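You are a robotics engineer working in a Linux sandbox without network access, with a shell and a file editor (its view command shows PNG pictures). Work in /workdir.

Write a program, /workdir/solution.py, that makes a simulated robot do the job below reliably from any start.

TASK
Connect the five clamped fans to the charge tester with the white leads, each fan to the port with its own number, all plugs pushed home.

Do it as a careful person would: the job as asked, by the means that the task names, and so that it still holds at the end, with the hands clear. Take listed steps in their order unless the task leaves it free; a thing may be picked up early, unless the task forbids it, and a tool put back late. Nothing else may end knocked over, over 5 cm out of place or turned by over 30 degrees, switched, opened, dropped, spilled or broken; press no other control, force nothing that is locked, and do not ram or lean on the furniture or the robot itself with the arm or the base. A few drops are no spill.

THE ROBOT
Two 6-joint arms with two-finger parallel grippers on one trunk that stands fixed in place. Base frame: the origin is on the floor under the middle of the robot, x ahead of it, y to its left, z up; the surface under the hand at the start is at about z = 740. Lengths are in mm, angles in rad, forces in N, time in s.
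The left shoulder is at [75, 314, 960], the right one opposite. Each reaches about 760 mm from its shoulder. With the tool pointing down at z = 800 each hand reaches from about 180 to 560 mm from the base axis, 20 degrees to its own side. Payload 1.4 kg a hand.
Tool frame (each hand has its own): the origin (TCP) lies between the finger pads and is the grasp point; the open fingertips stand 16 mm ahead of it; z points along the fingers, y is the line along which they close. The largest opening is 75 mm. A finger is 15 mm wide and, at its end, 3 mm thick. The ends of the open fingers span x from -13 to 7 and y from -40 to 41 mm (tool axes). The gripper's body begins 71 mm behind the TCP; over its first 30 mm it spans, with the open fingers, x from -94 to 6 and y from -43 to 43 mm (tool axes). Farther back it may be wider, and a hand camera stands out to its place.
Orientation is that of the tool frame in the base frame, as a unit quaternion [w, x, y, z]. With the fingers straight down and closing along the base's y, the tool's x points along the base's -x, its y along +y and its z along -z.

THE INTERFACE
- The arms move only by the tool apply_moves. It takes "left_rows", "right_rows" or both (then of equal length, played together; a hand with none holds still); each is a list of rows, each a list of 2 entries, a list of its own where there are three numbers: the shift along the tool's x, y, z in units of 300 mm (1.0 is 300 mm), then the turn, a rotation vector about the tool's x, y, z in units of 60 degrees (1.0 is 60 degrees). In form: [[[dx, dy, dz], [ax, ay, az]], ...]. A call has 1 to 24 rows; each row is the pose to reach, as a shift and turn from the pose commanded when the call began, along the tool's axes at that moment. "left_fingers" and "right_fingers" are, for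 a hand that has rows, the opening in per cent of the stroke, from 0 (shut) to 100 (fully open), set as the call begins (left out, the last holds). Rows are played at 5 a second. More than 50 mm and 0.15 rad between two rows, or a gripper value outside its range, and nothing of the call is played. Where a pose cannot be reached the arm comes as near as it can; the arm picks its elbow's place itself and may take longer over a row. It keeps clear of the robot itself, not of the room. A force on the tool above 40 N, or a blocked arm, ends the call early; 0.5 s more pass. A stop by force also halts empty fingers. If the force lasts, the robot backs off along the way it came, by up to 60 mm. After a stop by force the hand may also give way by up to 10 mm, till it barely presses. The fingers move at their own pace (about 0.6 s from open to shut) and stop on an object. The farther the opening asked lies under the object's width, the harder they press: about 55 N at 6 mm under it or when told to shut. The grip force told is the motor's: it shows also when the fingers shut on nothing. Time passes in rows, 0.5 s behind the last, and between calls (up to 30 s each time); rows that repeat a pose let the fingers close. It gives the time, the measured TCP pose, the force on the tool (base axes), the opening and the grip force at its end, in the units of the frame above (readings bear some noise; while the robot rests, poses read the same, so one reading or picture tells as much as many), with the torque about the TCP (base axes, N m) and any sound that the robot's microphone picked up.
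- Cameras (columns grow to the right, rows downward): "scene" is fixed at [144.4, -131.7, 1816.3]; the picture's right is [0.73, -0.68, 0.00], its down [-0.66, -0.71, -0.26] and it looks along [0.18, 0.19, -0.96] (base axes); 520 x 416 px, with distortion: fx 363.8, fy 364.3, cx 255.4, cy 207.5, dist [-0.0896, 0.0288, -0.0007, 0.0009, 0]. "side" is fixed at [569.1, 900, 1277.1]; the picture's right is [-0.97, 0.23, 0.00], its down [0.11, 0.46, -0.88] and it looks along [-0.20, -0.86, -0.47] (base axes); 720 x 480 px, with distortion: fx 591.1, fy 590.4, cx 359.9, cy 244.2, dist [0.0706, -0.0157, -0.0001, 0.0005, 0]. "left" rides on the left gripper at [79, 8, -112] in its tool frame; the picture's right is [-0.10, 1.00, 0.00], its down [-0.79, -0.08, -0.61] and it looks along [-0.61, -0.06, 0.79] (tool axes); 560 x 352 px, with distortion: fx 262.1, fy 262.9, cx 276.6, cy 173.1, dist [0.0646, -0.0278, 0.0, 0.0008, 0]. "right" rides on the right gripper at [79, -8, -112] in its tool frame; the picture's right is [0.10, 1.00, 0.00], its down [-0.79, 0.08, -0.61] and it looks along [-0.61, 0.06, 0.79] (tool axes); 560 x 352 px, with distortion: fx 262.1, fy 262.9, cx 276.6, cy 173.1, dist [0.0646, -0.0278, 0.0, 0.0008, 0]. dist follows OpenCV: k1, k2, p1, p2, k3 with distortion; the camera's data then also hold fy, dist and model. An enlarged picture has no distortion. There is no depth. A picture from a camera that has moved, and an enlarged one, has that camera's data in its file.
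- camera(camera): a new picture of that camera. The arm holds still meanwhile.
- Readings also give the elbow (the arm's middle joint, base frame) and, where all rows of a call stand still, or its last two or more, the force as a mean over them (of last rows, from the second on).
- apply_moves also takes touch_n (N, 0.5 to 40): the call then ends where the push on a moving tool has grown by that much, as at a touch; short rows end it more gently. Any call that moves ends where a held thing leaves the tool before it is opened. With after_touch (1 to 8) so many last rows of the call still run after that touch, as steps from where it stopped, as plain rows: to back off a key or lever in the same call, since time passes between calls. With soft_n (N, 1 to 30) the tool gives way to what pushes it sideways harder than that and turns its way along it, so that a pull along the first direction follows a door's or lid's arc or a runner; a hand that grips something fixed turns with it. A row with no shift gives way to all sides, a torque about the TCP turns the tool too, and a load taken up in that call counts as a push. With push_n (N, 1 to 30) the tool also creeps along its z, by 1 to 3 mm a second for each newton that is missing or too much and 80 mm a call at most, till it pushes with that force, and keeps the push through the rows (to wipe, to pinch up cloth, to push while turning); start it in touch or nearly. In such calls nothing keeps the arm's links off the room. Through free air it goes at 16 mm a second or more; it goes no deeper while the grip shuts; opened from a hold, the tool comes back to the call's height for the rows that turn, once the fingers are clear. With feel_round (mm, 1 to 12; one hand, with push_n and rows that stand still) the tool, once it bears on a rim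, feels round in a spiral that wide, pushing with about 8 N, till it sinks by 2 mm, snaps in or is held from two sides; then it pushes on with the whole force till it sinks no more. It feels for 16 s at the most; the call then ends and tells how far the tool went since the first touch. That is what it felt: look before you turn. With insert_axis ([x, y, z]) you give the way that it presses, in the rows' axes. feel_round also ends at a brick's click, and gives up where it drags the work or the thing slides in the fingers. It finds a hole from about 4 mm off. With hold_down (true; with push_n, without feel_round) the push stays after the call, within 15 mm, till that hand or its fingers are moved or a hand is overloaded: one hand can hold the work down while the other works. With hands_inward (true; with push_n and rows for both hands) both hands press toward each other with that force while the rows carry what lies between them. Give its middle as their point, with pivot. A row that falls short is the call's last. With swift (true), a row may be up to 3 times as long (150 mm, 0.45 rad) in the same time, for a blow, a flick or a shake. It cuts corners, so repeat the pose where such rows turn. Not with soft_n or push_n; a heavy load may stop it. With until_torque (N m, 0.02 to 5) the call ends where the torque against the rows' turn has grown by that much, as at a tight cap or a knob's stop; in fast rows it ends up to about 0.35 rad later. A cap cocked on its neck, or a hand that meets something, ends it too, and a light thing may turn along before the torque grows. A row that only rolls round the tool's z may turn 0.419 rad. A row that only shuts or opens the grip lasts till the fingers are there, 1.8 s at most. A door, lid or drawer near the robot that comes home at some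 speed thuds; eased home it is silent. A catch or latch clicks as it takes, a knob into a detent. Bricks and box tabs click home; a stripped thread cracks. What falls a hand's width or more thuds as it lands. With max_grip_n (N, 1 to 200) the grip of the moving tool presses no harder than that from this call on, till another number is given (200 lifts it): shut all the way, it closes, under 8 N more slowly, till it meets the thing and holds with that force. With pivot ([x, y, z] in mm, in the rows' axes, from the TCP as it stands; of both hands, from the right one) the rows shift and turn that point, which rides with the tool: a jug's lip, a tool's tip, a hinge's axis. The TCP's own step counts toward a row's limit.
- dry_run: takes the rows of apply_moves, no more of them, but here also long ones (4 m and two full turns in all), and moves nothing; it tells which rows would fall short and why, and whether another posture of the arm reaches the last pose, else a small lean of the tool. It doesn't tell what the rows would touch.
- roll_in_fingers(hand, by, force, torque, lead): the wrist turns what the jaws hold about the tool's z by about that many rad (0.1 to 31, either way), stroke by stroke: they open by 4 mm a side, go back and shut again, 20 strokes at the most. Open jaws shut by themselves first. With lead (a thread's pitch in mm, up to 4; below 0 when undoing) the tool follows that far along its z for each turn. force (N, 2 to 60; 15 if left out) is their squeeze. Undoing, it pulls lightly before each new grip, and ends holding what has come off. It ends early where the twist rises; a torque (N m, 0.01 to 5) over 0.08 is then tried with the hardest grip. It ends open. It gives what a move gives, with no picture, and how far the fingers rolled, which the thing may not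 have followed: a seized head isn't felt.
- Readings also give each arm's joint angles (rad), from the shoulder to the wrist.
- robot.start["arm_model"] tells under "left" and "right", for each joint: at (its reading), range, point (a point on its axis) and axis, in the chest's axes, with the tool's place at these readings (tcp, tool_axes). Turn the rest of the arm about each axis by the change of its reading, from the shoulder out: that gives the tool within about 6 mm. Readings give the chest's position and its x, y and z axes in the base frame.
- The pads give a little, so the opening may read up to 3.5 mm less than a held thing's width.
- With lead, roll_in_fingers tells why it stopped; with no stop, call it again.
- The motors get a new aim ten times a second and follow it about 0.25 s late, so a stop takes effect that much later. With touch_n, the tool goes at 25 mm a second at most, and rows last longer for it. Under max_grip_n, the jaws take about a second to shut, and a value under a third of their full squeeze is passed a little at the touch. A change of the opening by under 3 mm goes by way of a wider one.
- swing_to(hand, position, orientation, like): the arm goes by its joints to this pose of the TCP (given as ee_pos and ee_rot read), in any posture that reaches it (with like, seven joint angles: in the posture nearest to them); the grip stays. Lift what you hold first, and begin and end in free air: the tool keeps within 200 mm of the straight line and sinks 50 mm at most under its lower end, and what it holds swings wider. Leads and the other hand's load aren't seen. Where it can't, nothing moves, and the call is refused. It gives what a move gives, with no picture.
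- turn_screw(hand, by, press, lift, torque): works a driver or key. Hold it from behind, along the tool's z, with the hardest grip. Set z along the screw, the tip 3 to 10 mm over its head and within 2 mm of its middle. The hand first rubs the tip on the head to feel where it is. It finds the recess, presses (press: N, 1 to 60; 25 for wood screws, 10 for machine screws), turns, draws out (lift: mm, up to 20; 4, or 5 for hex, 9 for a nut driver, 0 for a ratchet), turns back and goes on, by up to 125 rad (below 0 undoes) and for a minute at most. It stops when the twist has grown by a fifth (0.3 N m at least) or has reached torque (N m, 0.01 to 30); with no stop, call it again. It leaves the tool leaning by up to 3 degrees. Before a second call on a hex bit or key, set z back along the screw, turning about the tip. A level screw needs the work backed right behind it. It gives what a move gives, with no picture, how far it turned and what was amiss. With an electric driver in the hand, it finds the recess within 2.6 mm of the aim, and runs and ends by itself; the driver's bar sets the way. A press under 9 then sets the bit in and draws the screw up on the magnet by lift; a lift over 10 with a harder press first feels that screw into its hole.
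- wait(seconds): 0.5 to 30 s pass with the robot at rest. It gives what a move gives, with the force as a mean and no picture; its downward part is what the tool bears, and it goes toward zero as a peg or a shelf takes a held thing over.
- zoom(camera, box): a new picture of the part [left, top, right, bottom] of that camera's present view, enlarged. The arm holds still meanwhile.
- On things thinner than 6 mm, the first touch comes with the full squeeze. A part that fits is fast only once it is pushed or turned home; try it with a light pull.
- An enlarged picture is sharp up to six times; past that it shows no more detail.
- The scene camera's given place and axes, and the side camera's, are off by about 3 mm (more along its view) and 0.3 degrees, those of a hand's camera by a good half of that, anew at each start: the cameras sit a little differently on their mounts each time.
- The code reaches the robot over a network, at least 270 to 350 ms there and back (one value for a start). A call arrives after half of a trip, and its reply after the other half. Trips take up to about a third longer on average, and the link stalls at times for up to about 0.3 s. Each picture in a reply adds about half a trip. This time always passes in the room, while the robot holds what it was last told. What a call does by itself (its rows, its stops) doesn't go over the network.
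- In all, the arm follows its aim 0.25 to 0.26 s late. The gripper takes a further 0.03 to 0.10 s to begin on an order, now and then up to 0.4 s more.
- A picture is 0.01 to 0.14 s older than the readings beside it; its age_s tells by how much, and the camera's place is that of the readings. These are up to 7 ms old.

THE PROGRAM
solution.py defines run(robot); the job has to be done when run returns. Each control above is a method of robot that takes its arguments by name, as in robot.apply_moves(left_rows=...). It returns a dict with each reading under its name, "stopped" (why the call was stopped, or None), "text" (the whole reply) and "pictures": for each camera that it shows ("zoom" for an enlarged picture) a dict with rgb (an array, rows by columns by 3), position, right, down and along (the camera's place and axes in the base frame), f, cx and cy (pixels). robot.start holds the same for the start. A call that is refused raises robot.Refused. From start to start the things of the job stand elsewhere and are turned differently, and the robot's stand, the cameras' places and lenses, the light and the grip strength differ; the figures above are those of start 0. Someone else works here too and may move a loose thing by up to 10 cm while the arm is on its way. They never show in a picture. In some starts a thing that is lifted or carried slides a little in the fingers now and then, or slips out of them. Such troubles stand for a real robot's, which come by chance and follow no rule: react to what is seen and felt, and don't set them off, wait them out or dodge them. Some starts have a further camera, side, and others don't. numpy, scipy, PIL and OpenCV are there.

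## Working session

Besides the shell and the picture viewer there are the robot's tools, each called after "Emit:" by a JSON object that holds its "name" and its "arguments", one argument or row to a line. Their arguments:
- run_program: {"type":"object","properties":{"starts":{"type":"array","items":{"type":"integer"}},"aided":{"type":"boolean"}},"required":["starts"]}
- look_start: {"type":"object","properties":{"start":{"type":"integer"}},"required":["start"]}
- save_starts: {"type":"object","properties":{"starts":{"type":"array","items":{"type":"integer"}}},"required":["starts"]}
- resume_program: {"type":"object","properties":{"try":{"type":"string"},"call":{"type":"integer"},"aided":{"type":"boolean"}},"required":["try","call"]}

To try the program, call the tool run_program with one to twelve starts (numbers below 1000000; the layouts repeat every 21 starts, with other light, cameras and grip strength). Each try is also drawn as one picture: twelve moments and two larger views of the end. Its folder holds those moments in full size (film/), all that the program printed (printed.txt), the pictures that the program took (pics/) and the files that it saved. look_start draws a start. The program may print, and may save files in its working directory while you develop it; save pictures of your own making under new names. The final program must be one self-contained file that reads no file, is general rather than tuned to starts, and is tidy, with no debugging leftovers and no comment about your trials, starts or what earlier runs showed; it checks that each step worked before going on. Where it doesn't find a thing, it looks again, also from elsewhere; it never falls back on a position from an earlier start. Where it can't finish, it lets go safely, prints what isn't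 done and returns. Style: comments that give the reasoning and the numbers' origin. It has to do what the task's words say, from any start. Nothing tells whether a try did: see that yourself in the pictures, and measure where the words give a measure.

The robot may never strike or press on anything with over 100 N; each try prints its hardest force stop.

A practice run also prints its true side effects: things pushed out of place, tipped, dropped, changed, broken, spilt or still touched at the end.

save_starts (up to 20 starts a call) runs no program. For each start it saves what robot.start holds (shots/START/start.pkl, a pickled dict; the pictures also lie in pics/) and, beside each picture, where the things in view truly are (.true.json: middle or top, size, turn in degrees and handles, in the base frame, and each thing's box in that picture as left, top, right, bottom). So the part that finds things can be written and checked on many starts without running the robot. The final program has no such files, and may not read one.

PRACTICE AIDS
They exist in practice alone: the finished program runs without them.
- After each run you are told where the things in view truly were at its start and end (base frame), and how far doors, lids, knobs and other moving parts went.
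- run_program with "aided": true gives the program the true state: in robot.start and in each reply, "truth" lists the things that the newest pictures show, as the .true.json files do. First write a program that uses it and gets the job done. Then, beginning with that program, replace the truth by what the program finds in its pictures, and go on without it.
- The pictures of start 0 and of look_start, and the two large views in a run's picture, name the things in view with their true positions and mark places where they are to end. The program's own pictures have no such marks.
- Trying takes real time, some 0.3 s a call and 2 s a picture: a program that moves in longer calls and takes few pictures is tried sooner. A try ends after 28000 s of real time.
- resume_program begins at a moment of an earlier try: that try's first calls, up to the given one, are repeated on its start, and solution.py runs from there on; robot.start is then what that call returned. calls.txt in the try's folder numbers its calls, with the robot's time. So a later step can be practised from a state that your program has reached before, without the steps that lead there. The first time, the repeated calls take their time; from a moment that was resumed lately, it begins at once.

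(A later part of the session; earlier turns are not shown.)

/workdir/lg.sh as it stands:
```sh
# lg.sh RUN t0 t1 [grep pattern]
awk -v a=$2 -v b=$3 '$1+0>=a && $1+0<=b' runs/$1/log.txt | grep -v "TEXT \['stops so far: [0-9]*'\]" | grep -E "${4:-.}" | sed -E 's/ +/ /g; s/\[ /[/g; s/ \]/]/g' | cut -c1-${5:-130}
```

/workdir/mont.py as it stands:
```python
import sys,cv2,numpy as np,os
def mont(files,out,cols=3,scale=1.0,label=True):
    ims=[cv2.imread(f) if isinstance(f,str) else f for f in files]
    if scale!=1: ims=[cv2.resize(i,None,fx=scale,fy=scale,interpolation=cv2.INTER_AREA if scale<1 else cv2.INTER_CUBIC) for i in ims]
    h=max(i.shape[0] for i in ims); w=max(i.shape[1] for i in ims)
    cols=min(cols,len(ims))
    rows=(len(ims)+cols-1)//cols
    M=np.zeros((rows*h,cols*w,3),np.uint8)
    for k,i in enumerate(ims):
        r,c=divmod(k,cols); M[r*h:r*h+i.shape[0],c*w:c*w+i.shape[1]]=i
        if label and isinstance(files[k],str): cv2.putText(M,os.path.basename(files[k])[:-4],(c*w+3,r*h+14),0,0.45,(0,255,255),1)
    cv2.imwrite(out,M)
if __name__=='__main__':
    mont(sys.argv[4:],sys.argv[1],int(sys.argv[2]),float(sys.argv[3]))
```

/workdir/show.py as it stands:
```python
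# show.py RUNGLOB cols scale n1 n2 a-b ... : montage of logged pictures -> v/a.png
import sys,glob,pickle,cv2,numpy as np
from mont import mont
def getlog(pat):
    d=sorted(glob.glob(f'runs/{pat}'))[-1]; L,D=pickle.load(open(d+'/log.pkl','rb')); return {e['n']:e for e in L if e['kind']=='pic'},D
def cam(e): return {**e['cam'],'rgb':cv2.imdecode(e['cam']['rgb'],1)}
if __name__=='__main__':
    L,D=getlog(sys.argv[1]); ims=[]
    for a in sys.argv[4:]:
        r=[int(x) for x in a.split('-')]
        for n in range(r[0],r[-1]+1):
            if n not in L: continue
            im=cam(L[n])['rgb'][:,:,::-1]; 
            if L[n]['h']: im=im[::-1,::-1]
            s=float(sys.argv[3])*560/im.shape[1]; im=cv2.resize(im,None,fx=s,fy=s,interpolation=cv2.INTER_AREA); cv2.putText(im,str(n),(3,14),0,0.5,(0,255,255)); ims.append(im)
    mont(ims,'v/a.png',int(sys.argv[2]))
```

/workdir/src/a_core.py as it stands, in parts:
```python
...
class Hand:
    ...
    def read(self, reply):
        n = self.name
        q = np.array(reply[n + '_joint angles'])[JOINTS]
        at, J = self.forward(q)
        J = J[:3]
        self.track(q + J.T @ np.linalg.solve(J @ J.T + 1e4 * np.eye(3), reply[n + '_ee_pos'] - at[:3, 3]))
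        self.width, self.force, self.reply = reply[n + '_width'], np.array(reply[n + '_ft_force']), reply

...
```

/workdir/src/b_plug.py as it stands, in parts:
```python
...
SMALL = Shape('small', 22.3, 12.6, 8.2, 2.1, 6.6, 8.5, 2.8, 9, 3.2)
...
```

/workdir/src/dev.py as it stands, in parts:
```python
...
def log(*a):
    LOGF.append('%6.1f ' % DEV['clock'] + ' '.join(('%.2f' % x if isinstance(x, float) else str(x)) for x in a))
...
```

Emit:
{"name": "run_program", "arguments": {
  "starts": [0,1,2,3,4,5,6,7,8,9,10,11]
}}

```text
start 0: the program ran to its end; ended at 1530 s after 686 calls; force stops 0; side effects: none; picture: runs/019_start0/film.png
truly, at the start (base frame, mm): charging lead middle [543.0, 265.0, 742.0]; wide plug middle [603.0, 335.0, 744.0], turned -54.0 degrees; small plug middle [628.0, 301.0, 744.0], turned -54.0 degrees; charging lead middle [449.0, 347.0, 742.0]; wide plug middle [538.0, 374.0, 744.0], turned -86.0 degrees; small plug middle [541.0, 332.0, 744.0], turned -86.0 degrees; charging lead middle [355.0, 238.0, 742.0]; wide plug middle [424.0, 300.0, 744.0], turned -61.0 degrees; small plug middle [444.0, 263.0, 744.0], turned -61.0 degrees; charging lead middle [437.0, -157.0, 757.0]; wide plug middle [464.0, -85.0, 744.0], turned -104.0 degrees; small plug middle [455.0, -125.0, 745.0], turned -104.0 degrees; charging lead middle [521.0, -167.0, 742.0]; wide plug middle [610.0, -195.0, 744.0], turned -121.0 degrees; small plug middle [588.0, -231.0, 744.0], turned -121.0 degrees
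truly, at the end (base frame, mm): charging lead middle [446.0, 51.0, 791.0]; wide plug middle [396.0, 90.0, 786.0], turned -90.0 degrees; small plug middle [563.0, 90.0, 790.0], turned -90.0 degrees; charging lead middle [408.0, 206.0, 773.0]; wide plug middle [493.0, 223.0, 749.0], turned -131.0 degrees; small plug middle [476.0, 175.0, 750.0], turned -85.0 degrees; charging lead middle [476.0, 331.0, 744.0]; wide plug middle [559.0, 319.0, 748.0], turned 163.0 degrees; small plug middle [538.0, 412.0, 747.0], turned 124.0 degrees; charging lead middle [448.0, -148.0, 776.0]; wide plug middle [396.0, -120.0, 786.0], turned -90.0 degrees; small plug middle [563.0, -120.0, 790.0], turned -90.0 degrees; charging lead middle [446.0, -90.0, 792.0]; wide plug middle [396.0, -50.0, 786.0], turned -90.0 degrees; small plug middle [563.0, -50.0, 790.0], turned -90.0 degrees
fans [1, 2, 3, 4, 5] ports [2, 4, 5]

start 1: the program ran to its end; ended at 1268 s after 601 calls; force stops 0; side effects: none; picture: runs/019_start1/film.png
truly, at the start (base frame, mm): charging lead middle [401.0, 508.0, 742.0]; wide plug middle [486.0, 545.0, 744.0], turned -79.0 degrees; small plug middle [494.0, 504.0, 744.0], turned -79.0 degrees; charging lead middle [375.0, 427.0, 742.0]; wide plug middle [468.0, 425.0, 744.0], turned -104.0 degrees; small plug middle [457.0, 384.0, 744.0], turned -104.0 degrees; charging lead middle [485.0, 306.0, 742.0]; wide plug middle [578.0, 304.0, 744.0], turned -105.0 degrees; small plug middle [567.0, 263.0, 744.0], turned -105.0 degrees; charging lead middle [461.0, -159.0, 742.0]; wide plug middle [554.0, -183.0, 744.0], turned -126.0 degrees; small plug middle [529.0, -217.0, 744.0], turned -126.0 degrees; charging lead middle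 [399.0, -292.0, 742.0]; wide plug middle [492.0, -301.0, 744.0], turned -108.0 degrees; small plug middle [479.0, -340.0, 744.0], turned -108.0 degrees
truly, at the end (base frame, mm): charging lead middle [446.0, 171.0, 791.0]; wide plug middle [396.0, 210.0, 786.0], turned -90.0 degrees; small plug middle [563.0, 210.0, 790.0], turned -90.0 degrees; charging lead middle [446.0, 101.0, 791.0]; wide plug middle [396.0, 140.0, 786.0], turned -90.0 degrees; small plug middle [563.0, 140.0, 790.0], turned -90.0 degrees; charging lead middle [452.0, -243.0, 745.0]; wide plug middle [441.0, -254.0, 749.0], turned -52.0 degrees; small plug middle [492.0, -326.0, 744.0], turned -6.0 degrees; charging lead middle [449.0, -112.0, 810.0]; wide plug middle [396.0, -70.0, 786.0], turned -90.0 degrees; small plug middle [563.0, -70.0, 790.0], turned -90.0 degrees; charging lead middle [445.0, -40.0, 792.0]; wide plug middle [395.0, 0.0, 786.0], turned -90.0 degrees; small plug middle [563.0, 0.0, 790.0], turned -90.0 degrees
fans [1, 2, 3, 4, 5] ports [1, 2, 4, 5]

start 2: the program ran to its end; ended at 1546 s after 664 calls; force stops 0; side effects: none; picture: runs/019_start2/film.png
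truly, at the start (base frame, mm): charging lead middle [379.0, 366.0, 742.0]; wide plug middle [470.0, 385.0, 744.0], turned -91.0 degrees; small plug middle [469.0, 343.0, 744.0], turned -91.0 degrees; charging lead middle [310.0, 306.0, 742.0]; wide plug middle [398.0, 274.0, 744.0], turned -123.0 degrees; small plug middle [375.0, 239.0, 744.0], turned -123.0 degrees; charging lead middle [449.0, 134.0, 742.0]; wide plug middle [530.0, 169.0, 744.0], turned -70.0 degrees; small plug middle [544.0, 129.0, 744.0], turned -70.0 degrees; charging lead middle [422.0, -211.0, 791.0]; wide plug middle [491.0, -208.0, 744.0], turned -120.0 degrees; small plug middle [470.0, -245.0, 744.0], turned -120.0 degrees; charging lead middle [469.0, -375.0, 742.0]; wide plug middle [561.0, -379.0, 744.0], turned -106.0 degrees; small plug middle [550.0, -420.0, 744.0], turned -106.0 degrees
truly, at the end (base frame, mm): charging lead middle [453.0, -88.0, 781.0]; wide plug middle [498.0, -33.0, 748.0], turned -78.0 degrees; small plug middle [563.0, -80.0, 790.0], turned -90.0 degrees; charging lead middle [310.0, 306.0, 742.0]; wide plug middle [398.0, 274.0, 744.0], turned -123.0 degrees; small plug middle [375.0, 239.0, 744.0], turned -123.0 degrees; charging lead middle [436.0, -86.0, 773.0]; wide plug middle [495.0, -13.0, 748.0], turned -52.0 degrees; small plug middle [530.0, -84.0, 746.0], turned -56.0 degrees; charging lead middle [467.0, -257.0, 840.0]; wide plug middle [396.0, -220.0, 786.0], turned -89.0 degrees; small plug middle [563.0, -220.0, 790.0], turned -90.0 degrees; charging lead middle [493.0, -429.0, 754.0]; wide plug middle [550.0, -421.0, 749.0], turned -78.0 degrees; small plug middle [540.0, -383.0, 744.0], turned 99.0 degrees
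fans [3, 4, 5] ports [5]

start 3: the program ran to its end; ended at 1541 s after 685 calls; force stops 0; side effects: none; picture: runs/019_start3/film.png
truly, at the start (base frame, mm): charging lead middle [446.0, 478.0, 742.0]; wide plug middle [536.0, 497.0, 744.0], turned -91.0 degrees; small plug middle [535.0, 455.0, 744.0], turned -91.0 degrees; charging lead middle [416.0, 307.0, 742.0]; wide plug middle [495.0, 355.0, 744.0], turned -72.0 degrees; small plug middle [508.0, 315.0, 744.0], turned -72.0 degrees; charging lead middle [509.0, 256.0, 742.0]; wide plug middle [579.0, 317.0, 744.0], turned -62.0 degrees; small plug middle [599.0, 280.0, 744.0], turned -62.0 degrees; charging lead middle [499.0, -217.0, 742.0]; wide plug middle [585.0, -183.0, 744.0], turned -81.0 degrees; small plug middle [592.0, -224.0, 744.0], turned -81.0 degrees; charging lead middle [377.0, -314.0, 742.0]; wide plug middle [466.0, -286.0, 744.0], turned -85.0 degrees; small plug middle [469.0, -328.0, 744.0], turned -85.0 degrees
truly, at the end (base frame, mm): charging lead middle [446.0, 478.0, 742.0]; wide plug middle [536.0, 497.0, 744.0], turned -91.0 degrees; small plug middle [535.0, 455.0, 744.0], turned -91.0 degrees; charging lead middle [416.0, 307.0, 742.0]; wide plug middle [495.0, 355.0, 744.0], turned -72.0 degrees; small plug middle [508.0, 315.0, 744.0], turned -72.0 degrees; charging lead middle [489.0, 94.0, 770.0]; wide plug middle [556.0, 135.0, 750.0], turned -34.0 degrees; small plug middle [578.0, 85.0, 747.0], turned -77.0 degrees; charging lead middle [495.0, -160.0, 809.0]; wide plug middle [446.0, -120.0, 786.0], turned -90.0 degrees; small plug middle [613.0, -120.0, 790.0], turned -90.0 degrees; charging lead middle [496.0, -89.0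, 791.0]; wide plug middle [446.0, -50.0, 786.0], turned -90.0 degrees; small plug middle [613.0, -50.0, 790.0], turned -90.0 degrees
fans [3, 4, 5] ports [4, 5]

start 4: the program ran to its end; ended at 1569 s after 718 calls; force stops 0; side effects: none; picture: runs/019_start4/film.png
truly, at the start (base frame, mm): charging lead middle [482.0, 456.0, 742.0]; wide plug middle [568.0, 420.0, 744.0], turned -126.0 degrees; small plug middle [543.0, 386.0, 744.0], turned -126.0 degrees; charging lead middle [294.0, 298.0, 742.0]; wide plug middle [381.0, 328.0, 744.0], turned -84.0 degrees; small plug middle [385.0, 286.0, 744.0], turned -84.0 degrees; charging lead middle [380.0, 196.0, 742.0]; wide plug middle [462.0, 180.0, 744.0], turned -100.0 degrees; small plug middle [455.0, 138.0, 744.0], turned -100.0 degrees; charging lead middle [398.0, -267.0, 742.0]; wide plug middle [480.0, -223.0, 744.0], turned -75.0 degrees; small plug middle [491.0, -264.0, 744.0], turned -75.0 degrees; charging lead middle [356.0, -392.0, 742.0]; wide plug middle [448.0, -410.0, 744.0], turned -114.0 degrees; small plug middle [430.0, -448.0, 744.0], turned -114.0 degrees
truly, at the end (base frame, mm): charging lead middle [462.0, 397.0, 743.0]; wide plug middle [552.0, 359.0, 749.0], turned 121.0 degrees; small plug middle [530.0, 452.0, 744.0], turned 89.0 degrees; charging lead middle [294.0, 298.0, 742.0]; wide plug middle [381.0, 328.0, 744.0], turned -84.0 degrees; small plug middle [385.0, 286.0, 744.0], turned -84.0 degrees; charging lead middle [452.0, 67.0, 784.0]; wide plug middle [494.0, 71.0, 744.0], turned 47.0 degrees; small plug middle [538.0, 42.0, 749.0], turned 53.0 degrees; charging lead middle [447.0, -212.0, 807.0]; wide plug middle [396.0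, -170.0, 786.0], turned -89.0 degrees; small plug middle [563.0, -170.0, 790.0], turned -90.0 degrees; charging lead middle [446.0, -139.0, 791.0]; wide plug middle [396.0, -100.0, 786.0], turned -90.0 degrees; small plug middle [563.0, -100.0, 790.0], turned -90.0 degrees
fans [3, 4, 5] ports [4, 5]

start 5: the program ran to its end; ended at 1555 s after 667 calls; force stops 0; side effects: none; picture: runs/019_start5/film.png
truly, at the start (base frame, mm): charging lead middle [402.0, 376.0, 742.0]; wide plug middle [488.0, 412.0, 744.0], turned -81.0 degrees; small plug middle [494.0, 370.0, 744.0], turned -81.0 degrees; charging lead middle [504.0, 287.0, 742.0]; wide plug middle [594.0, 262.0, 744.0], turned -119.0 degrees; small plug middle [573.0, 225.0, 744.0], turned -119.0 degrees; charging lead middle [419.0, 120.0, 742.0]; wide plug middle [484.0, 105.0, 744.0], turned -81.0 degrees; small plug middle [490.0, 63.0, 744.0], turned -81.0 degrees; charging lead middle [384.0, -244.0, 742.0]; wide plug middle [454.0, -183.0, 744.0], turned -61.0 degrees; small plug middle [474.0, -220.0, 744.0], turned -61.0 degrees; charging lead middle [362.0, -343.0, 742.0]; wide plug middle [453.0, -364.0, 744.0], turned -116.0 degrees; small plug middle [434.0, -401.0, 744.0], turned -116.0 degrees
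truly, at the end (base frame, mm): charging lead middle [402.0, 376.0, 742.0]; wide plug middle [488.0, 412.0, 744.0], turned -81.0 degrees; small plug middle [494.0, 370.0, 744.0], turned -81.0 degrees; charging lead middle [504.0, 287.0, 742.0]; wide plug middle [594.0, 262.0, 744.0], turned -119.0 degrees; small plug middle [573.0, 225.0, 744.0], turned -119.0 degrees; charging lead middle [397.0, -122.0, 757.0]; wide plug middle [453.0, 6.0, 748.0], turned -86.0 degrees; small plug middle [429.0, -265.0, 750.0], turned -121.0 degrees; charging lead middle [391.0, -202.0, 791.0]; wide plug middle [346.0, -170.0, 786.0], turned -89.0 degrees; small plug middle [513.0, -170.0, 790.0], turned -90.0 degrees; charging lead middle [395.0, -139.0, 791.0]; wide plug middle [346.0, -100.0, 786.0], turned -91.0 degrees; small plug middle [513.0, -100.0, 790.0], turned -90.0 degrees
fans [3, 4, 5] ports [4, 5]

start 6: the program ran to its end; ended at 1335 s after 622 calls; force stops 0; side effects: none; picture: runs/019_start6/film.png
truly, at the start (base frame, mm): charging lead middle [402.0, 466.0, 742.0]; wide plug middle [488.0, 502.0, 744.0], turned -81.0 degrees; small plug middle [494.0, 460.0, 744.0], turned -81.0 degrees; charging lead middle [479.0, 371.0, 742.0]; wide plug middle [572.0, 372.0, 744.0], turned -103.0 degrees; small plug middle [563.0, 331.0, 744.0], turned -103.0 degrees; charging lead middle [416.0, 257.0, 742.0]; wide plug middle [506.0, 233.0, 744.0], turned -118.0 degrees; small plug middle [486.0, 196.0, 744.0], turned -118.0 degrees; charging lead middle [514.0, -203.0, 742.0]; wide plug middle [605.0, -187.0, 744.0], turned -93.0 degrees; small plug middle [602.0, -229.0, 744.0], turned -93.0 degrees; charging lead middle [381.0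, -422.0, 742.0]; wide plug middle [444.0, -354.0, 744.0], turned -56.0 degrees; small plug middle [467.0, -389.0, 744.0], turned -56.0 degrees
truly, at the end (base frame, mm): charging lead middle [446.0, 121.0, 792.0]; wide plug middle [396.0, 160.0, 786.0], turned -90.0 degrees; small plug middle [563.0, 160.0, 790.0], turned -90.0 degrees; charging lead middle [446.0, 51.0, 791.0]; wide plug middle [396.0, 90.0, 786.0], turned -90.0 degrees; small plug middle [563.0, 90.0, 790.0], turned -90.0 degrees; charging lead middle [438.0, -48.0, 773.0]; wide plug middle [497.0, 65.0, 752.0], turned 51.0 degrees; small plug middle [453.0, -187.0, 749.0], turned -170.0 degrees; charging lead middle [440.0, -151.0, 785.0]; wide plug middle [396.0, -120.0, 786.0], turned -89.0 degrees; small plug middle [563.0, -120.0, 790.0], turned -90.0 degrees; charging lead middle [447.0, -89.0, 791.0]; wide plug middle [396.0, -50.0, 786.0], turned -90.0 degrees; small plug middle [563.0, -50.0, 790.0], turned -90.0 degrees
fans [1, 2, 3, 4, 5] ports [1, 2, 4, 5]

start 7: the program ran to its end; ended at 1370 s after 634 calls; force stops 0; side effects: none; picture: runs/019_start7/film.png
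truly, at the start (base frame, mm): charging lead middle [491.0, 354.0, 742.0]; wide plug middle [574.0, 397.0, 744.0], turned -76.0 degrees; small plug middle [584.0, 356.0, 744.0], turned -76.0 degrees; charging lead middle [374.0, 381.0, 743.0]; wide plug middle [466.0, 395.0, 744.0], turned -94.0 degrees; small plug middle [463.0, 353.0, 745.0], turned -94.0 degrees; charging lead middle [470.0, 212.0, 742.0]; wide plug middle [560.0, 208.0, 744.0], turned -99.0 degrees; small plug middle [553.0, 166.0, 744.0], turned -99.0 degrees; charging lead middle [452.0, -165.0, 742.0]; wide plug middle [542.0, -134.0, 744.0], turned -110.0 degrees; small plug middle [527.0, -173.0, 744.0], turned -110.0 degrees; charging lead middle [444.0, -228.0, 742.0]; wide plug middle [540.0, -234.0, 744.0], turned -127.0 degrees; small plug middle [515.0, -268.0, 744.0], turned -127.0 degrees
truly, at the end (base frame, mm): charging lead middle [446.0, 51.0, 791.0]; wide plug middle [396.0, 90.0, 786.0], turned -90.0 degrees; small plug middle [563.0, 90.0, 790.0], turned -90.0 degrees; charging lead middle [445.0, 122.0, 792.0]; wide plug middle [396.0, 160.0, 786.0], turned -90.0 degrees; small plug middle [563.0, 160.0, 790.0], turned -90.0 degrees; charging lead middle [451.0, -83.0, 765.0]; wide plug middle [490.0, 53.0, 749.0], turned 106.0 degrees; small plug middle [495.0, -219.0, 746.0], turned -126.0 degrees; charging lead middle [458.0, -148.0, 785.0]; wide plug middle [396.0, -120.0, 786.0], turned -89.0 degrees; small plug middle [563.0, -120.0, 790.0], turned -90.0 degrees; charging lead middle [454.0, -94.0, 786.0]; wide plug middle [396.0, -50.0, 786.0], turned -90.0 degrees; small plug middle [563.0, -50.0, 790.0], turned -90.0 degrees
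fans [1, 2, 3, 4, 5] ports [1, 2, 4, 5]

start 8: the program ran to its end; ended at 1510 s after 692 calls; force stops 1, the hardest at 41 N; side effects: none; picture: runs/019_start8/film.png
truly, at the start (base frame, mm): charging lead middle [479.0, 475.0, 742.0]; wide plug middle [572.0, 485.0, 744.0], turned -97.0 degrees; small plug middle [566.0, 443.0, 744.0], turned -97.0 degrees; charging lead middle [464.0, 414.0, 742.0]; wide plug middle [552.0, 386.0, 744.0], turned -121.0 degrees; small plug middle [530.0, 350.0, 744.0], turned -121.0 degrees; charging lead middle [431.0, 216.0, 742.0]; wide plug middle [503.0, 177.0, 744.0], turned -112.0 degrees; small plug middle [487.0, 138.0, 744.0], turned -112.0 degrees; charging lead middle [289.0, -289.0, 742.0]; wide plug middle [360.0, -228.0, 744.0], turned -62.0 degrees; small plug middle [379.0, -265.0, 744.0], turned -62.0 degrees; charging lead middle [556.0, -339.0, 742.0]; wide plug middle [619.0, -271.0, 744.0], turned -55.0 degrees; small plug middle [642.0, -305.0, 744.0], turned -55.0 degrees
truly, at the end (base frame, mm): charging lead middle [479.0, 475.0, 742.0]; wide plug middle [572.0, 485.0, 744.0], turned -97.0 degrees; small plug middle [566.0, 443.0, 744.0], turned -97.0 degrees; charging lead middle [464.0, 414.0, 742.0]; wide plug middle [552.0, 386.0, 744.0], turned -121.0 degrees; small plug middle [530.0, 350.0, 744.0], turned -121.0 degrees; charging lead middle [443.0, -231.0, 746.0]; wide plug middle [482.0, -297.0, 751.0], turned -87.0 degrees; small plug middle [536.0, -250.0, 744.0], turned 28.0 degrees; charging lead middle [349.0, -118.0, 781.0]; wide plug middle [396.0, -50.0, 786.0], turned -90.0 degrees; small plug middle [278.0, -58.0, 747.0], turned 124.0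 degrees; charging lead middle [445.0, -161.0, 794.0]; wide plug middle [396.0, -120.0, 786.0], turned -90.0 degrees; small plug middle [563.0, -120.0, 790.0], turned -90.0 degrees
fans [3, 4, 5] ports [4, 5]

start 9: the program ran to its end; ended at 1499 s after 698 calls; force stops 0; side effects: none; picture: runs/019_start9/film.png
truly, at the start (base frame, mm): charging lead middle [456.0, 349.0, 742.0]; wide plug middle [545.0, 351.0, 744.0], turned -93.0 degrees; small plug middle [542.0, 309.0, 744.0], turned -93.0 degrees; charging lead middle [389.0, 280.0, 742.0]; wide plug middle [477.0, 311.0, 744.0], turned -84.0 degrees; small plug middle [481.0, 269.0, 744.0], turned -84.0 degrees; charging lead middle [308.0, 175.0, 742.0]; wide plug middle [390.0, 192.0, 744.0], turned -79.0 degrees; small plug middle [402.0, 155.0, 744.0], turned -82.0 degrees; charging lead middle [387.0, -250.0, 742.0]; wide plug middle [480.0, -238.0, 744.0], turned -96.0 degrees; small plug middle [474.0, -280.0, 744.0], turned -96.0 degrees; charging lead middle [251.0, -419.0, 742.0]; wide plug middle [338.0, -386.0, 744.0], turned -82.0 degrees; small plug middle [343.0, -428.0, 744.0], turned -82.0 degrees
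truly, at the end (base frame, mm): charging lead middle [495.0, 328.0, 743.0]; wide plug middle [549.0, 297.0, 749.0], turned 180.0 degrees; small plug middle [605.0, 357.0, 744.0], turned 82.0 degrees; charging lead middle [396.0, 1.0, 791.0]; wide plug middle [346.0, 40.0, 786.0], turned -90.0 degrees; small plug middle [513.0, 40.0, 790.0], turned -90.0 degrees; charging lead middle [414.0, -42.0, 801.0]; wide plug middle [347.0, -29.0, 787.0], turned -90.0 degrees; small plug middle [490.0, 40.0, 750.0], turned -53.0 degrees; charging lead middle [395.0, -209.0, 808.0]; wide plug middle [346.0, -170.0, 786.0], turned -90.0 degrees; small plug middle [513.0, -170.0, 790.0], turned -90.0 degrees; charging lead middle [396.0, -139.0, 791.0]; wide plug middle [346.0, -100.0, 786.0], turned -90.0 degrees; small plug middle [513.0, -100.0, 790.0], turned -90.0 degrees
fans [1, 2, 3, 4, 5] ports [2, 3, 4, 5]

start 10: the program ran to its end; ended at 1626 s after 685 calls; force stops 0; side effects: none; picture: runs/019_start10/film.png
truly, at the start (base frame, mm): charging lead middle [259.0, 510.0, 742.0]; wide plug middle [351.0, 499.0, 744.0], turned -110.0 degrees; small plug middle [337.0, 459.0, 744.0], turned -110.0 degrees; charging lead middle [487.0, 235.0, 742.0]; wide plug middle [562.0, 290.0, 744.0], turned -67.0 degrees; small plug middle [579.0, 251.0, 744.0], turned -67.0 degrees; charging lead middle [403.0, 185.0, 742.0]; wide plug middle [461.0, 171.0, 744.0], turned -73.0 degrees; small plug middle [473.0, 131.0, 744.0], turned -73.0 degrees; charging lead middle [257.0, -197.0, 742.0]; wide plug middle [346.0, -226.0, 744.0], turned -121.0 degrees; small plug middle [324.0, -262.0, 744.0], turned -121.0 degrees; charging lead middle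 [517.0, -307.0, 742.0]; wide plug middle [581.0, -240.0, 744.0], turned -57.0 degrees; small plug middle [604.0, -275.0, 744.0], turned -57.0 degrees
truly, at the end (base frame, mm): charging lead middle [259.0, 510.0, 742.0]; wide plug middle [351.0, 499.0, 744.0], turned -110.0 degrees; small plug middle [337.0, 459.0, 744.0], turned -110.0 degrees; charging lead middle [487.0, 235.0, 742.0]; wide plug middle [562.0, 290.0, 744.0], turned -67.0 degrees; small plug middle [579.0, 251.0, 744.0], turned -67.0 degrees; charging lead middle [424.0, 18.0, 743.0]; wide plug middle [500.0, 36.0, 744.0], turned -44.0 degrees; small plug middle [480.0, -49.0, 744.0], turned -85.0 degrees; charging lead middle [396.0, -95.0, 772.0]; wide plug middle [480.0, -79.0, 748.0], turned -100.0 degrees; small plug middle [485.0, -120.0, 753.0], turned -87.0 degrees; charging lead middle [383.0, -123.0, 773.0]; wide plug middle [450.0, -64.0, 748.0], turned -74.0 degrees; small plug middle [476.0, -121.0, 747.0], turned -74.0 degrees
fans [] ports []

start 11: the program ran to its end; ended at 1032 s after 500 calls; force stops 0; side effects: none; picture: runs/019_start11/film.png
truly, at the start (base frame, mm): charging lead middle [382.0, 440.0, 742.0]; wide plug middle [474.0, 445.0, 744.0], turned -100.0 degrees; small plug middle [467.0, 404.0, 744.0], turned -100.0 degrees; charging lead middle [540.0, 365.0, 742.0]; wide plug middle [619.0, 414.0, 744.0], turned -72.0 degrees; small plug middle [632.0, 374.0, 744.0], turned -72.0 degrees; charging lead middle [471.0, 265.0, 760.0]; wide plug middle [543.0, 317.0, 744.0], turned -73.0 degrees; small plug middle [556.0, 276.0, 744.0], turned -73.0 degrees; charging lead middle [505.0, -178.0, 742.0]; wide plug middle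 [569.0, -111.0, 744.0], turned -57.0 degrees; small plug middle [592.0, -146.0, 744.0], turned -57.0 degrees; charging lead middle [421.0, -248.0, 742.0]; wide plug middle [510.0, -277.0, 744.0], turned -121.0 degrees; small plug middle [488.0, -313.0, 744.0], turned -121.0 degrees
truly, at the end (base frame, mm): charging lead middle [496.0, 171.0, 791.0]; wide plug middle [446.0, 210.0, 786.0], turned -90.0 degrees; small plug middle [613.0, 210.0, 790.0], turned -90.0 degrees; charging lead middle [496.0, 101.0, 791.0]; wide plug middle [446.0, 140.0, 786.0], turned -90.0 degrees; small plug middle [613.0, 140.0, 790.0], turned -90.0 degrees; charging lead middle [336.0, 66.0, 749.0]; wide plug middle [446.0, 70.0, 786.0], turned -90.0 degrees; small plug middle [286.0, 71.0, 618.0], turned 148.0 degrees; charging lead middle [496.0, -111.0, 808.0]; wide plug middle [446.0, -70.0, 786.0], turned -90.0 degrees; small plug middle [613.0, -70.0, 790.0], turned -90.0 degrees; charging lead middle [495.0, -39.0, 791.0]; wide plug middle [446.0, 0.0, 786.0], turned -90.0 degrees; small plug middle [613.0, 0.0, 790.0], turned -90.0 degrees
fans [1, 2, 3, 4, 5] ports [1, 2, 3, 4, 5]
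```

```bash
cd /workdir
cat > sm.sh <<'E'
for d in runs/$1*; do echo "== ${d#runs/}: $(grep -E '===|TROUBLE|SNAG|taut|recover|Error|NOTE' $d/log.txt | sed -E 's/^ *([0-9]+)\.[0-9] /\1 /; s/=== fan_end /F/; s/=== port_end /P/; s/=== lay_again /L/; s/^[0-9]+ TROUBLE (the )?/!/; s/ +/ /g' | cut -c1-${2:-52} | tr '\n' ';')"; done
E
sh sm.sh 019; grep -h " pull " runs/019_start{1,6,11}/log.txt
```

```text
== 019_start0: 5 F5;90 P5;!wide plug is not where it was seen;109 P5;155 taut 110 [ -44.6 -113.6 93.1];241 F4;324 P4;411 F3;516 P3;571 taut 245 [-53.7 37.8 231.4];!plug does not sit squarely in the fingers;589 P3;694 P3;!plug has left the fingers;729 L3;!plug has left the fingers;746 P3;!plug has left the fingers;782 P3;!plug has left the fingers;818 P3;!plug has left the fingers;854 L3;!plug has left the fingers;871 P3;!plug has left the fingers;907 P3;!plug has left the fingers;942 P3;!plug has left the fingers;978 F2;!small plug is not where it was seen;997 F2;!small plug is not where it was seen;1017 F2;1097 L2;1178 P2;1260 F1;1344 P1;1397 taut 245 [-57.4 175.6 230.7];!plug does not sit squarely in the fingers;1416 P1;1521 P1;
== 019_start1: 5 F5;111 P5;200 F4;282 P4;369 F3;476 P3;!there is no place to put the plug down;570 recover a pose was out of reach;577 P3;!plug has left the fingers;611 P3;!plug has left the fingers;640 L3;!plug has left the fingers;657 P3;!plug has left the fingers;685 P3;!plug has left the fingers;715 P3;!plug has left the fingers;744 L3;!plug has left the fingers;761 P3;!plug has left the fingers;790 P3;!plug has left the fingers;819 P3;!plug has left the fingers;848 F2;931 L2;1014 P2;1095 F1;1181 P1;
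== 019_start10: 7 F5;!small plug is not where it was seen;42 F5;!small plug is not where it was seen;62 F5;!small plug is not where it was seen;80 F5;!small plug is not where it was seen;102 F5;!small plug does not go into fan 5;338 F5;!small plug does not go into fan 5;554 F5;!small plug does not go into fan 5;772 F5;!small plug is not where it was seen;792 F5;!small plug is not where it was seen;820 F5;!small plug does not go into fan 5;996 F5;!small plug is not where it was seen;1044 F5;!small plug is not where it was seen;1085 F4;!small plug is not where it was seen;1114 F4;!small plug does not go into fan 4;1382 F4;!small plug does not go into fan 4;1620 F4;1620 F3;1620 F2;1620 F1;
== 019_start11: 5 F5;102 P5;188 F4;267 P4;360 F3;467 P3;516 taut 245 [-53.8 35.2 232.4];587 F2;665 L2;751 P2;826 F1;!small plug is not where it was seen;843 F1;!small plug is not where it was seen;865 F1;950 P1;
== 019_start2: 6 F5;91 P5;183 F4;266 P4;319 taut 245 [-54.1 -43.3 233.5];!plug does not sit squarely in the fingers;337 P4;!fingers stopped at 16.9 mm, which is not a wide plu;382 P4;!fingers stopped at 16.9 mm, which is not a wide plu;423 L4;!plug has left the fingers;441 P4;483 P4;!fingers do not get down beside the wide plug;592 recover a pose was out of reach;598 P4;711 L4;!plug has left the fingers;730 P4;!wide plug is not where it was seen;748 P4;!wide plug is not where it was seen;770 P4;!plug has left the fingers;803 F3;884 F3;!fingers cannot get at the small plug;905 F3;!fingers cannot get at the small plug;925 F3;1057 P3;!wide plug is not where it was seen;1080 P3;1205 P3;!wide plug is not where it was seen;1227 L3;1340 P3;!wide plug is not where it was seen;1359 P3;1450 P3;1540 L3;1540 F2;1540 F1;
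== 019_start3: 5 F5;108 P5;203 F4;302 P4;!fingers cannot get at the wide plug;325 P4;!fingers cannot get at the wide plug;346 P4;!fingers cannot get at the wide plug;368 L4;448 P4;559 F3;670 P3;770 P3;!plug has left the fingers;803 P3;!plug has left the fingers;834 L3;!plug has left the fingers;852 P3;!plug has left the fingers;883 P3;!plug has left the fingers;914 P3;!plug has left the fingers;945 L3;!plug has left the fingers;962 P3;!plug has left the fingers;993 P3;!plug has left the fingers;1024 P3;!plug has left the fingers;1055 F2;1141 L2;1264 P2;1305 P2;!wide plug is not where it was seen;1327 P2;1429 L2;!stopped in row 22 (left hand): the arm was blocked;;1535 F2;1535 F1;
== 019_start4: 5 F5;108 P5;194 F4;283 P4;363 F3;450 F3;!small plug is not where it was seen;472 F3;!small plug is not where it was seen;495 F3;586 P3;681 P3;!fingers do not get down beside the wide plug;721 P3;827 L3;914 P3;967 taut 245 [-52.1 38.1 232.7];!plug does not sit squarely in the fingers;985 P3;1101 P3;!plug has left the fingers;1131 L3;!plug has left the fingers;1149 F2;!small plug is no longer under the hand;1174 F2;1257 L2;1346 P2;1391 P2;!fingers stopped at 16.6 mm, which is not a wide plu;1420 P2;!stopped in row 4 (left hand): the held thing left t;1474 L2;!stopped in row 7 (left hand): the arm was blocked; ;1562 F2;1562 F1;
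== 019_start5: 6 F5;116 P5;214 F4;301 P4;390 F3;496 P3;!there is no place to put the plug down;611 P3;!there is no place to put the plug down;724 P3;!there is no place to put the plug down;840 L3;!plug has left the fingers;858 P3;!a pose was out of reach;964 P3;!there is no place to put the plug down;1085 P3;!there is no place to put the plug down;1200 L3;!plug has left the fingers;1218 P3;!there is no place to put the plug down;1333 P3;!there is no place to put the plug down;1447 P3;!a pose was out of reach;1548 F2;1548 F1;
== 019_start6: 5 F5;114 P5;203 F4;283 P4;363 F3;470 P3;520 taut 245 [-52.9 37.1 233.5];!plug does not sit squarely in the fingers;539 P3;!there is no place to put the plug down;661 P3;!wide plug is not where it was seen;687 L3;!plug has left the fingers;705 P3;!plug has left the fingers;736 P3;!wide plug is not where it was seen;762 P3;!wide plug is not where it was seen;788 L3;!plug has left the fingers;806 P3;!plug has left the fingers;837 P3;!wide plug is not where it was seen;863 P3;!wide plug is not where it was seen;889 F2;!small plug is not where it was seen;907 F2;!small plug is not where it was seen;925 F2;1004 L2;1086 P2;1164 F1;1247 P1;
== 019_start7: 5 F5;155 P5;249 F4;335 P4;413 F3;519 P3;!there is no place to put the plug down;628 P3;!there is no place to put the plug down;737 P3;!wide plug is not where it was seen;755 L3;!plug has left the fingers;773 P3;!wide plug is not where it was seen;790 P3;!wide plug is not where it was seen;807 P3;!wide plug is not where it was seen;824 L3;!plug has left the fingers;842 P3;!wide plug is not where it was seen;860 P3;!wide plug is not where it was seen;877 P3;!wide plug is not where it was seen;894 F2;!small plug is not where it was seen;912 F2;!small plug is not where it was seen;930 F2;1018 L2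;1107 P2;1194 F1;1280 P1;
== 019_start8: 8 F5;115 P5;!fingers do not get down beside the wide plug;167 P5;!fingers do not get down beside the wide plug;222 P5;!stopped in row 22 (right hand): the force on the to;277 L5;430 P5;513 F4;!small plug is not where it was seen;539 F4;!small plug is not where it was seen;565 F4;!stopped in row 6 (right hand): the arm was blocked;;663 F4;746 P4;800 taut 245 [-50.9 -40.2 235.9];!plug does not sit squarely in the fingers;818 P4;!wide plug is not where it was seen;836 P4;907 F3;!stopped in row 7 (left hand): the arm was blocked; ;1021 F3;1111 P3;1161 taut 245 [-54.2 38.8 232.2];!plug does not sit squarely in the fingers;1180 P3;1285 P3;!plug has left the fingers;1317 L3;!plug has left the fingers;1334 P3;!plug has left the fingers;1365 P3;!plug has left the fingers;1395 P3;!plug has left the fingers;1426 L3;!plug has left the fingers;1443 P3;!plug has left the fingers;1473 P3;!plug has left the fingers;1503 F2;1503 F1;
== 019_start9: 5 F5;104 P5;190 F4;286 P4;362 F3;466 P3;520 taut 245 [-50.6 36.4 233.5];619 F2;660 SNAG 375 [ 3.6 1.6 43.2];674 F2;710 SNAG 320 [ 4.2 3.6 19.8];724 F2;767 SNAG 320 [ 4. 3.3 19. ];781 F2;859 L2;936 P2;1016 F1;1095 P1;1197 P1;!plug has left the fingers;1230 P1;!plug has left the fingers;1264 L1;!plug has left the fingers;1279 P1;!plug has left the fingers;1312 P1;!plug has left the fingers;1346 P1;!plug has left the fingers;1378 L1;!plug has left the fingers;1395 P1;!plug has left the fingers;1427 P1;!plug has left the fingers;1460 P1;!plug has left the fingers;
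 604.5 pull 1 [-18.    0.2  -2.8]
 633.9 pull 1 [-17.2  -0.6  -2.8]
 650.6 pull 1 [-17.2   0.1  -2.8]
 679.3 pull 1 [-17.7  -1.3  -2.1]
 708.8 pull 1 [-18.5  -0.1  -2.9]
 738.1 pull 1 [-19.1  -0.4  -3.2]
 754.7 pull 1 [-18.2  -0.1  -3.1]
 784.0 pull 1 [-18.8   0.9  -2.8]
 812.9 pull 1 [-18.6   0.3  -3.7]
 842.2 pull 1 [-17.6  -1.3  -0.9]
 940.8 pull 1 [-2.1 -0.1  0.7]
 943.1 pull 2 [-2.6 -0.8  0.5]
 945.4 pull 3 [-3.3 -0.9 -0. ]
 947.7 pull 4 [-4.1 -1.  -0.1]
 949.8 pull 5 [-5.  -1.2 -0.4]
 951.9 pull 6 [-6.7 -1.  -0.6]
 953.7 pull 7 [-54.6   0.6 -16.2]
 698.9 pull 1 [-18.3  -0.3  -3.6]
 729.8 pull 1 [-16.1   0.   -3.2]
 799.7 pull 1 [-17.7  -1.9  -2.5]
 830.7 pull 1 [-17.2  -0.1  -3.3]
1015.0 pull 1 [-0.5 -1.5 -1.1]
1017.3 pull 2 [-2.  -1.8 -1.7]
1019.5 pull 3 [-2.2 -1.8 -1.9]
1021.8 pull 4 [-3.  -2.  -2.1]
1024.1 pull 5 [-4.  -2.1 -2.2]
1026.2 pull 6 [-45.9  -1.5 -12. ]
 675.5 pull 1 [-0.5 -0.9  2.4]
 677.7 pull 2 [-1.1 -0.6  2.3]
 680.0 pull 3 [-2.1 -0.5  1.7]
 682.2 pull 4 [-2.9 -0.8  1.2]
 684.4 pull 5 [-3.2 -0.9  1.2]
 686.6 pull 6 [-4.1 -0.9  1.1]
 688.7 pull 7 [-54.6  -1.1 -14.5]
```

```bash
cd /workdir && cat > at.py <<'E'
# at.py RUNPREFIX PATTERN before cols width [max]: pictures just before log lines that match
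from show import *
import re
ims=[]
for d in sorted(glob.glob('runs/'+sys.argv[1]+'*')):
    lines=open(d+'/log.txt').read().split('\n'); pics=[]; L=None; k=0
    for l in lines:
        if ' PIC ' in l: pics.append(int(l.split()[-1]))
        elif re.search(sys.argv[2],l):
            k+=1
            if len(sys.argv)>6 and str(k) not in sys.argv[6].split(','): continue
            L=L or getlog(d[5:])[0]
            for b in sys.argv[3].split(','):
                n=pics[-1]+1-int(b)
                if n not in L: continue
                im=cam(L[n])['rgb'][:,:,::-1]
                if L[n]['h']: im=im[::-1,::-1]
                s=int(sys.argv[5])/im.shape[1]; im=cv2.resize(im,None,fx=s,fy=s,interpolation=cv2.INTER_AREA); cv2.putText(im,'%s:%d t%.0f'%(d.split('start')[1],n,L[n]['clock']),(3,14),0,0.5,(0,255,255)); ims.append(im)
print(len(ims)); mont(ims[:36],'v/a.png',int(sys.argv[4]))
E
python3 at.py 019 'small plug is not where' 3,1 6 300 1,3
```

```text
16
```

View /workdir/v/a.png

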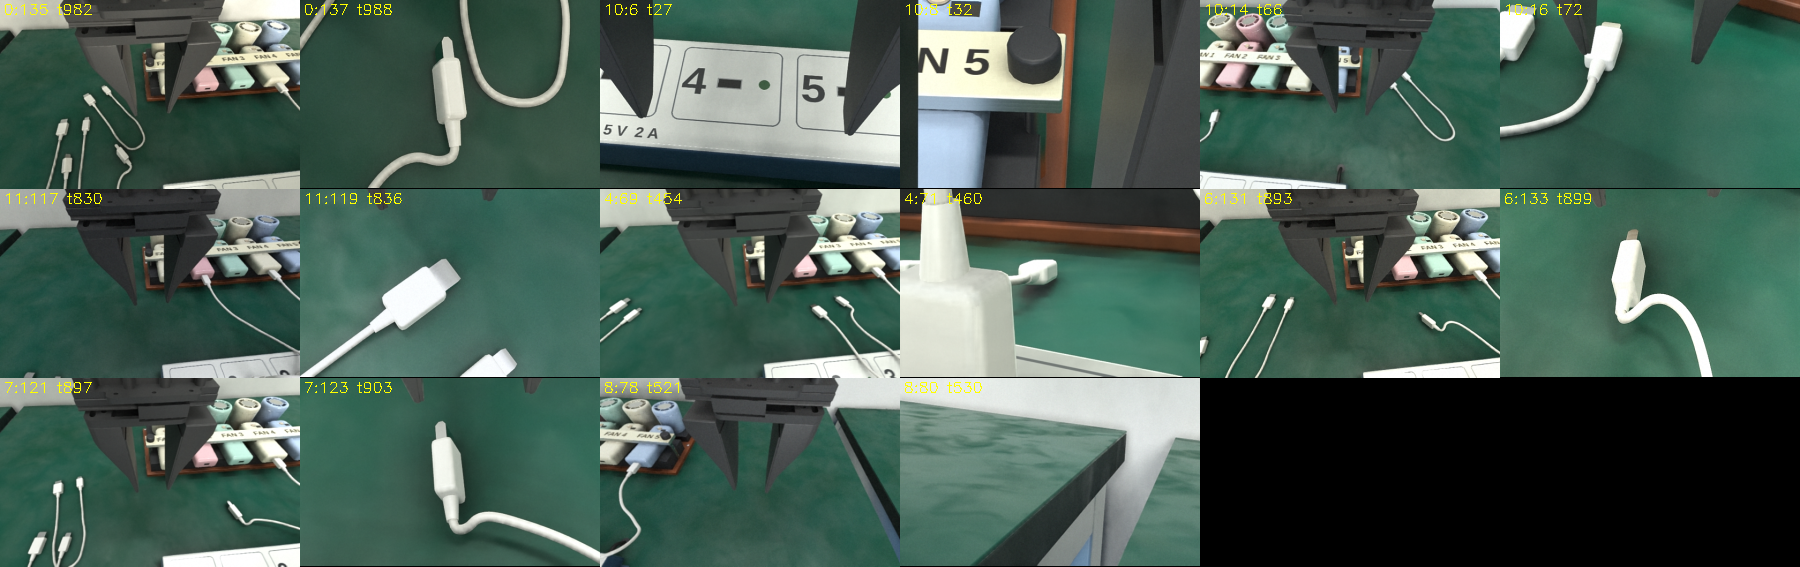

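```bash
cd /workdir && sh lg.sh 019_start10 0 45 'bench|learn|fingers|calib' 200; sh lg.sh 019_start10 102 215 'learn|lined|push|hold' 120 | head -14; grep -h -E "bench|calibrated" runs/019*/log.txt | sed -E 's/ +/ /g' | cut -c1-110 | head -40
```

```text
 7.6 bench 0.93 [-345. -18. -775.5]
 12.3 learn right 251 550 25.06 [-4.2 -9.2 -2.9] [-1.5 -1.9 -0.3] chi 2.17
 16.1 learn right 206 289 2.58 [-3.1 -0.6 0.8] [0.4 -0.3 -0.5] chi 12.15
 19.5 learn right 141 218 2.13 [-2.3 -0. 1.] [0.3 -0.3 0.1] chi 8.47
 23.9 learn right 186 439 1.80 [-3.4 0.3 2.2] [-0. 0.3 -0.6] chi 28.99
 27.2 learn right 152 284 1.55 [0.9 0.7 1.6] [-0.1 0.2 0.2] chi 8.73
 27.2 fingers right 0.94 [-1.2 1.3 -0.8]
 27.2 calibrated [-6.5 1.6 -8.3 3.5 44.5 3.9] [-10.1 -4.8 -3.1 -0. 0.8 -0.8 0.1 -0. 0. 0. 0.8 0.3 0.3 0.7 1.4 0.8]
 31.8 learn right 74 210 0 [1.3 1.1 -0.5] [-0.1 0.1 0.2] chi 4.83
 106.0 learn right 82 201 0 [0.5 0.1 -0.5] [-0. 0.3 0.3] chi 5.51
 154.0 learn right 34 138 0 [-0.1 1.9 0.5] [-0.7 -0.2 -0.] chi 21.64
 157.1 hold small(101.3 -140.3 14.9|h0 p-0 r-0|0.95) [1.4 0.1 14.2] 33.71 was [1.5 0. 14.5] 33.48 corner [8.3 0.1 6.6]
 162.6 learn right 36 68 0 [-1.3 2.7 -0.5] [-0.8 -0.5 -0.2] chi 51.93
 162.6 lined up [-3.4 -2. 0.8] 0
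 165.5 learn right 36 74 0 [-1.6 2.4 -0.6] [-0.8 -0.6 -0.1] chi 49.07
 165.5 lined up [-3.3 -1.9 -1.9] 0
 168.4 learn right 35 71 0 [-2.1 2.6 -0.7] [-0.9 -0.7 -0.2] chi 63.59
 168.4 lined up [-3.3 -1.9 -0.6] 0
 172.6 push 3 [5.3 -0.8 -1.1]
 174.4 push 6 [6.7 -1.2 -0.2]
 176.2 push 9 [7.8 -1.8 0.1]
 179.6 push 13 [7.3 -1.6 -0.4]
 183.8 push 16 [7.2 -1.7 -0.6]
 5.5 bench 0.89 [-393. -21. -775.5]
 26.0 calibrated [-0.4 -1.1 8.8 -5. 14.7 17.9] [-2.6 1.4 1.2 -0. 0.7 1.4 -1.2 -0. 0. 0. 1.3 0.2 0.1 0.5 1. 0.8
 436.2 calibrated [ -9.6 2.3 0.7 -11. -16.7 43.6] [-4.7 3. 1.5 0. -2.6 -1.1 2.9 -0. -0. -0. 1.4 -0. 0.3 0.5 1.
 5.6 bench 0.89 [-396. -66. -775.5]
 26.2 calibrated [ -7.9 -1.3 4.2 -21.7 -3.7 -59.1] [-5.2 -0.5 1.1 -0. -1.6 -0.5 1. -0. 0. 0. 1.4 0.1 0.3 0.4 1
 393.2 calibrated [ 2.1 -1.6 8.6 22.4 11.1 -37.4] [ 8.5 -6.1 1.7 -0. 2.6 -0.8 -1.9 -0. 0. -0. 1.4 0.1 0.2 0.6 
 7.6 bench 0.93 [-345. -18. -775.5]
 27.2 calibrated [-6.5 1.6 -8.3 3.5 44.5 3.9] [-10.1 -4.8 -3.1 -0. 0.8 -0.8 0.1 -0. 0. 0. 0.8 0.3 0.3 0.7 1.4 
 5.4 bench 0.80 [-453. -66. -775.5]
 25.4 calibrated [ -3.5 -2.1 -10.3 -38.4 10.9 -26.5] [-6.3 -0.3 -1.8 -0. 1.7 0.8 -2.8 -0. 0. -0. 1.3 0. 0.3 0.
 384.7 calibrated [ -4.3 -0.9 5.7 5.8 -10.7 1.7] [10.4 -3. 1.6 0. 0.4 -0.8 0.5 -0. 0. -0. 1.3 0.1 0.2 0.6 1.1 
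 6.4 bench 0.85 [-391.5 67.5 -775.5]
 26.2 calibrated [-2.9 -8.5 22.8 31.4 16.2 -1.5] [ 9. 17.1 1.9 -0. 2.7 -0.3 0.9 0. -0. -0. 1.4 0. 0.1 0.5 1. 0
 828.4 calibrated [-4. 8.3 -5.2 9.7 27.8 -8.4] [-5. 9.9 1. 0. -2.7 -0.3 1.1 -0. -0. -0. 1.2 0.3 0.1 0.4 1.1 0.
 5.5 bench 0.93 [-442.5 -24. -775.5]
 26.9 calibrated [ 0.1 0.8 -1.3 48.3 -4.9 -42.5] [ 8. 3.3 -1.4 0. 0.9 -0.6 -1.8 -0. -0. -0. 1.3 0.4 -0.1 0.6 0
 584.5 calibrated [ 1. 4.9 -2.6 36.6 13. -17.7] [ 4.7 3.3 0.1 -0. 0.3 1. 0.2 -0. -0. 0. 1.4 0.1 0.3 0.5 1.1 0.
 5.0 bench 0.90 [-393. 30. -775.5]
 25.4 calibrated [ -4.6 0.3 -2. -48.2 -1.4 47.3] [-15.6 -1.9 1.6 -0. -0.3 1.6 1.8 -0. 0. 0. 1.3 -0.1 0.4 0.2 1
 388.0 calibrated [ -3.5 5.5 -1.9 -53.2 -3.7 -15.2] [-15.6 -0. 2.3 0. 0.3 0.4 0.5 -0. -0. 0. 1.4 0.1 0.1 0.5 1
 6.6 bench 0.93 [-345. 28.5 -775.5]
 26.9 calibrated [ 2.1 -3.6 7.7 13.6 22.9 -17.4] [ 4.2 4.4 0.5 0. 0.7 -0.8 0.7 -0. 0. 0. 1.4 0.1 0.3 0.4 1. 0.
 415.5 calibrated [ 6.7 0.3 2.1 -10.5 26.5 -91.1] [-3. -2.8 1.7 -0. -2.5 0.8 -0.5 -0. 0. 0. 1.4 0.1 0.2 0.4 1.
 5.5 bench 0.92 [-396. -19.5 -775.5]
 26.0 calibrated [ -8. -1.1 5.9 26. -21.9 -11.8] [ 8.3 -0.7 0.2 -0. 3. -0.6 -2. 0. 0. -0. 1.4 0.3 0. 0.5 1.1 0
 388.2 calibrated [ -4.7 -3.2 12.9 -2.5 -6.2 -49.1] [ 3. -2.1 2.1 0. 1.3 -1.5 -0.8 -0. -0. -0. 1.3 0.2 0.3 0.5
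 5.5 bench 0.90 [-402. -25.5 -775.5]
 26.0 calibrated [-2.8 3.6 1.8 15. -3.4 30. ] [ 9.7 4. 0.8 -0. 2.9 -1.2 1.7 -0. 0. -0. 1.4 0.2 0.1 0.6 1.1 0.7
 438.2 calibrated [-0. 0.1 -0.3 31.8 22.8 26.3] [12.7 3.4 -0.1 -0. 1.9 1.8 -2.3 -0. -0. -0. 1.3 0. 0.3 0.5 1.2
 8.2 bench 0.77 [-384. -42. -775.5]
 28.7 calibrated [ -5.1 6.8 -7.8 -48. -16.8 -29.5] [-24.3 21.2 1.7 -0. -0.4 -0.8 2.6 -0. -0. -0. 1.4 0. 0.1 0.
 932.8 calibrated [ -4.2 2.2 8.7 -44.7 -40.9 20.8] [-18.3 28.1 4.3 0. 0.6 -0.3 -2. -0. -0. -0. 1.3 0.2 0.3 0.5
 5.2 bench 0.89 [-348. 28.5 -775.5]
 24.8 calibrated [ -5.6 -5.5 5.9 -20.8 -8.5 40. ] [-1.7 -0. 0.9 -0. 1.2 -1.6 -0.8 -0. 0. 0. 1.4 0.1 0.2 0.5 1.
 386.8 calibrated [ -4.8 5.5 -4.2 -49. 10.4 41.2] [-12.2 3.4 2.3 0. 2.2 3.8 -4.9 -0. -0. -0. 1.2 0. 0.2 0.2 1.
```

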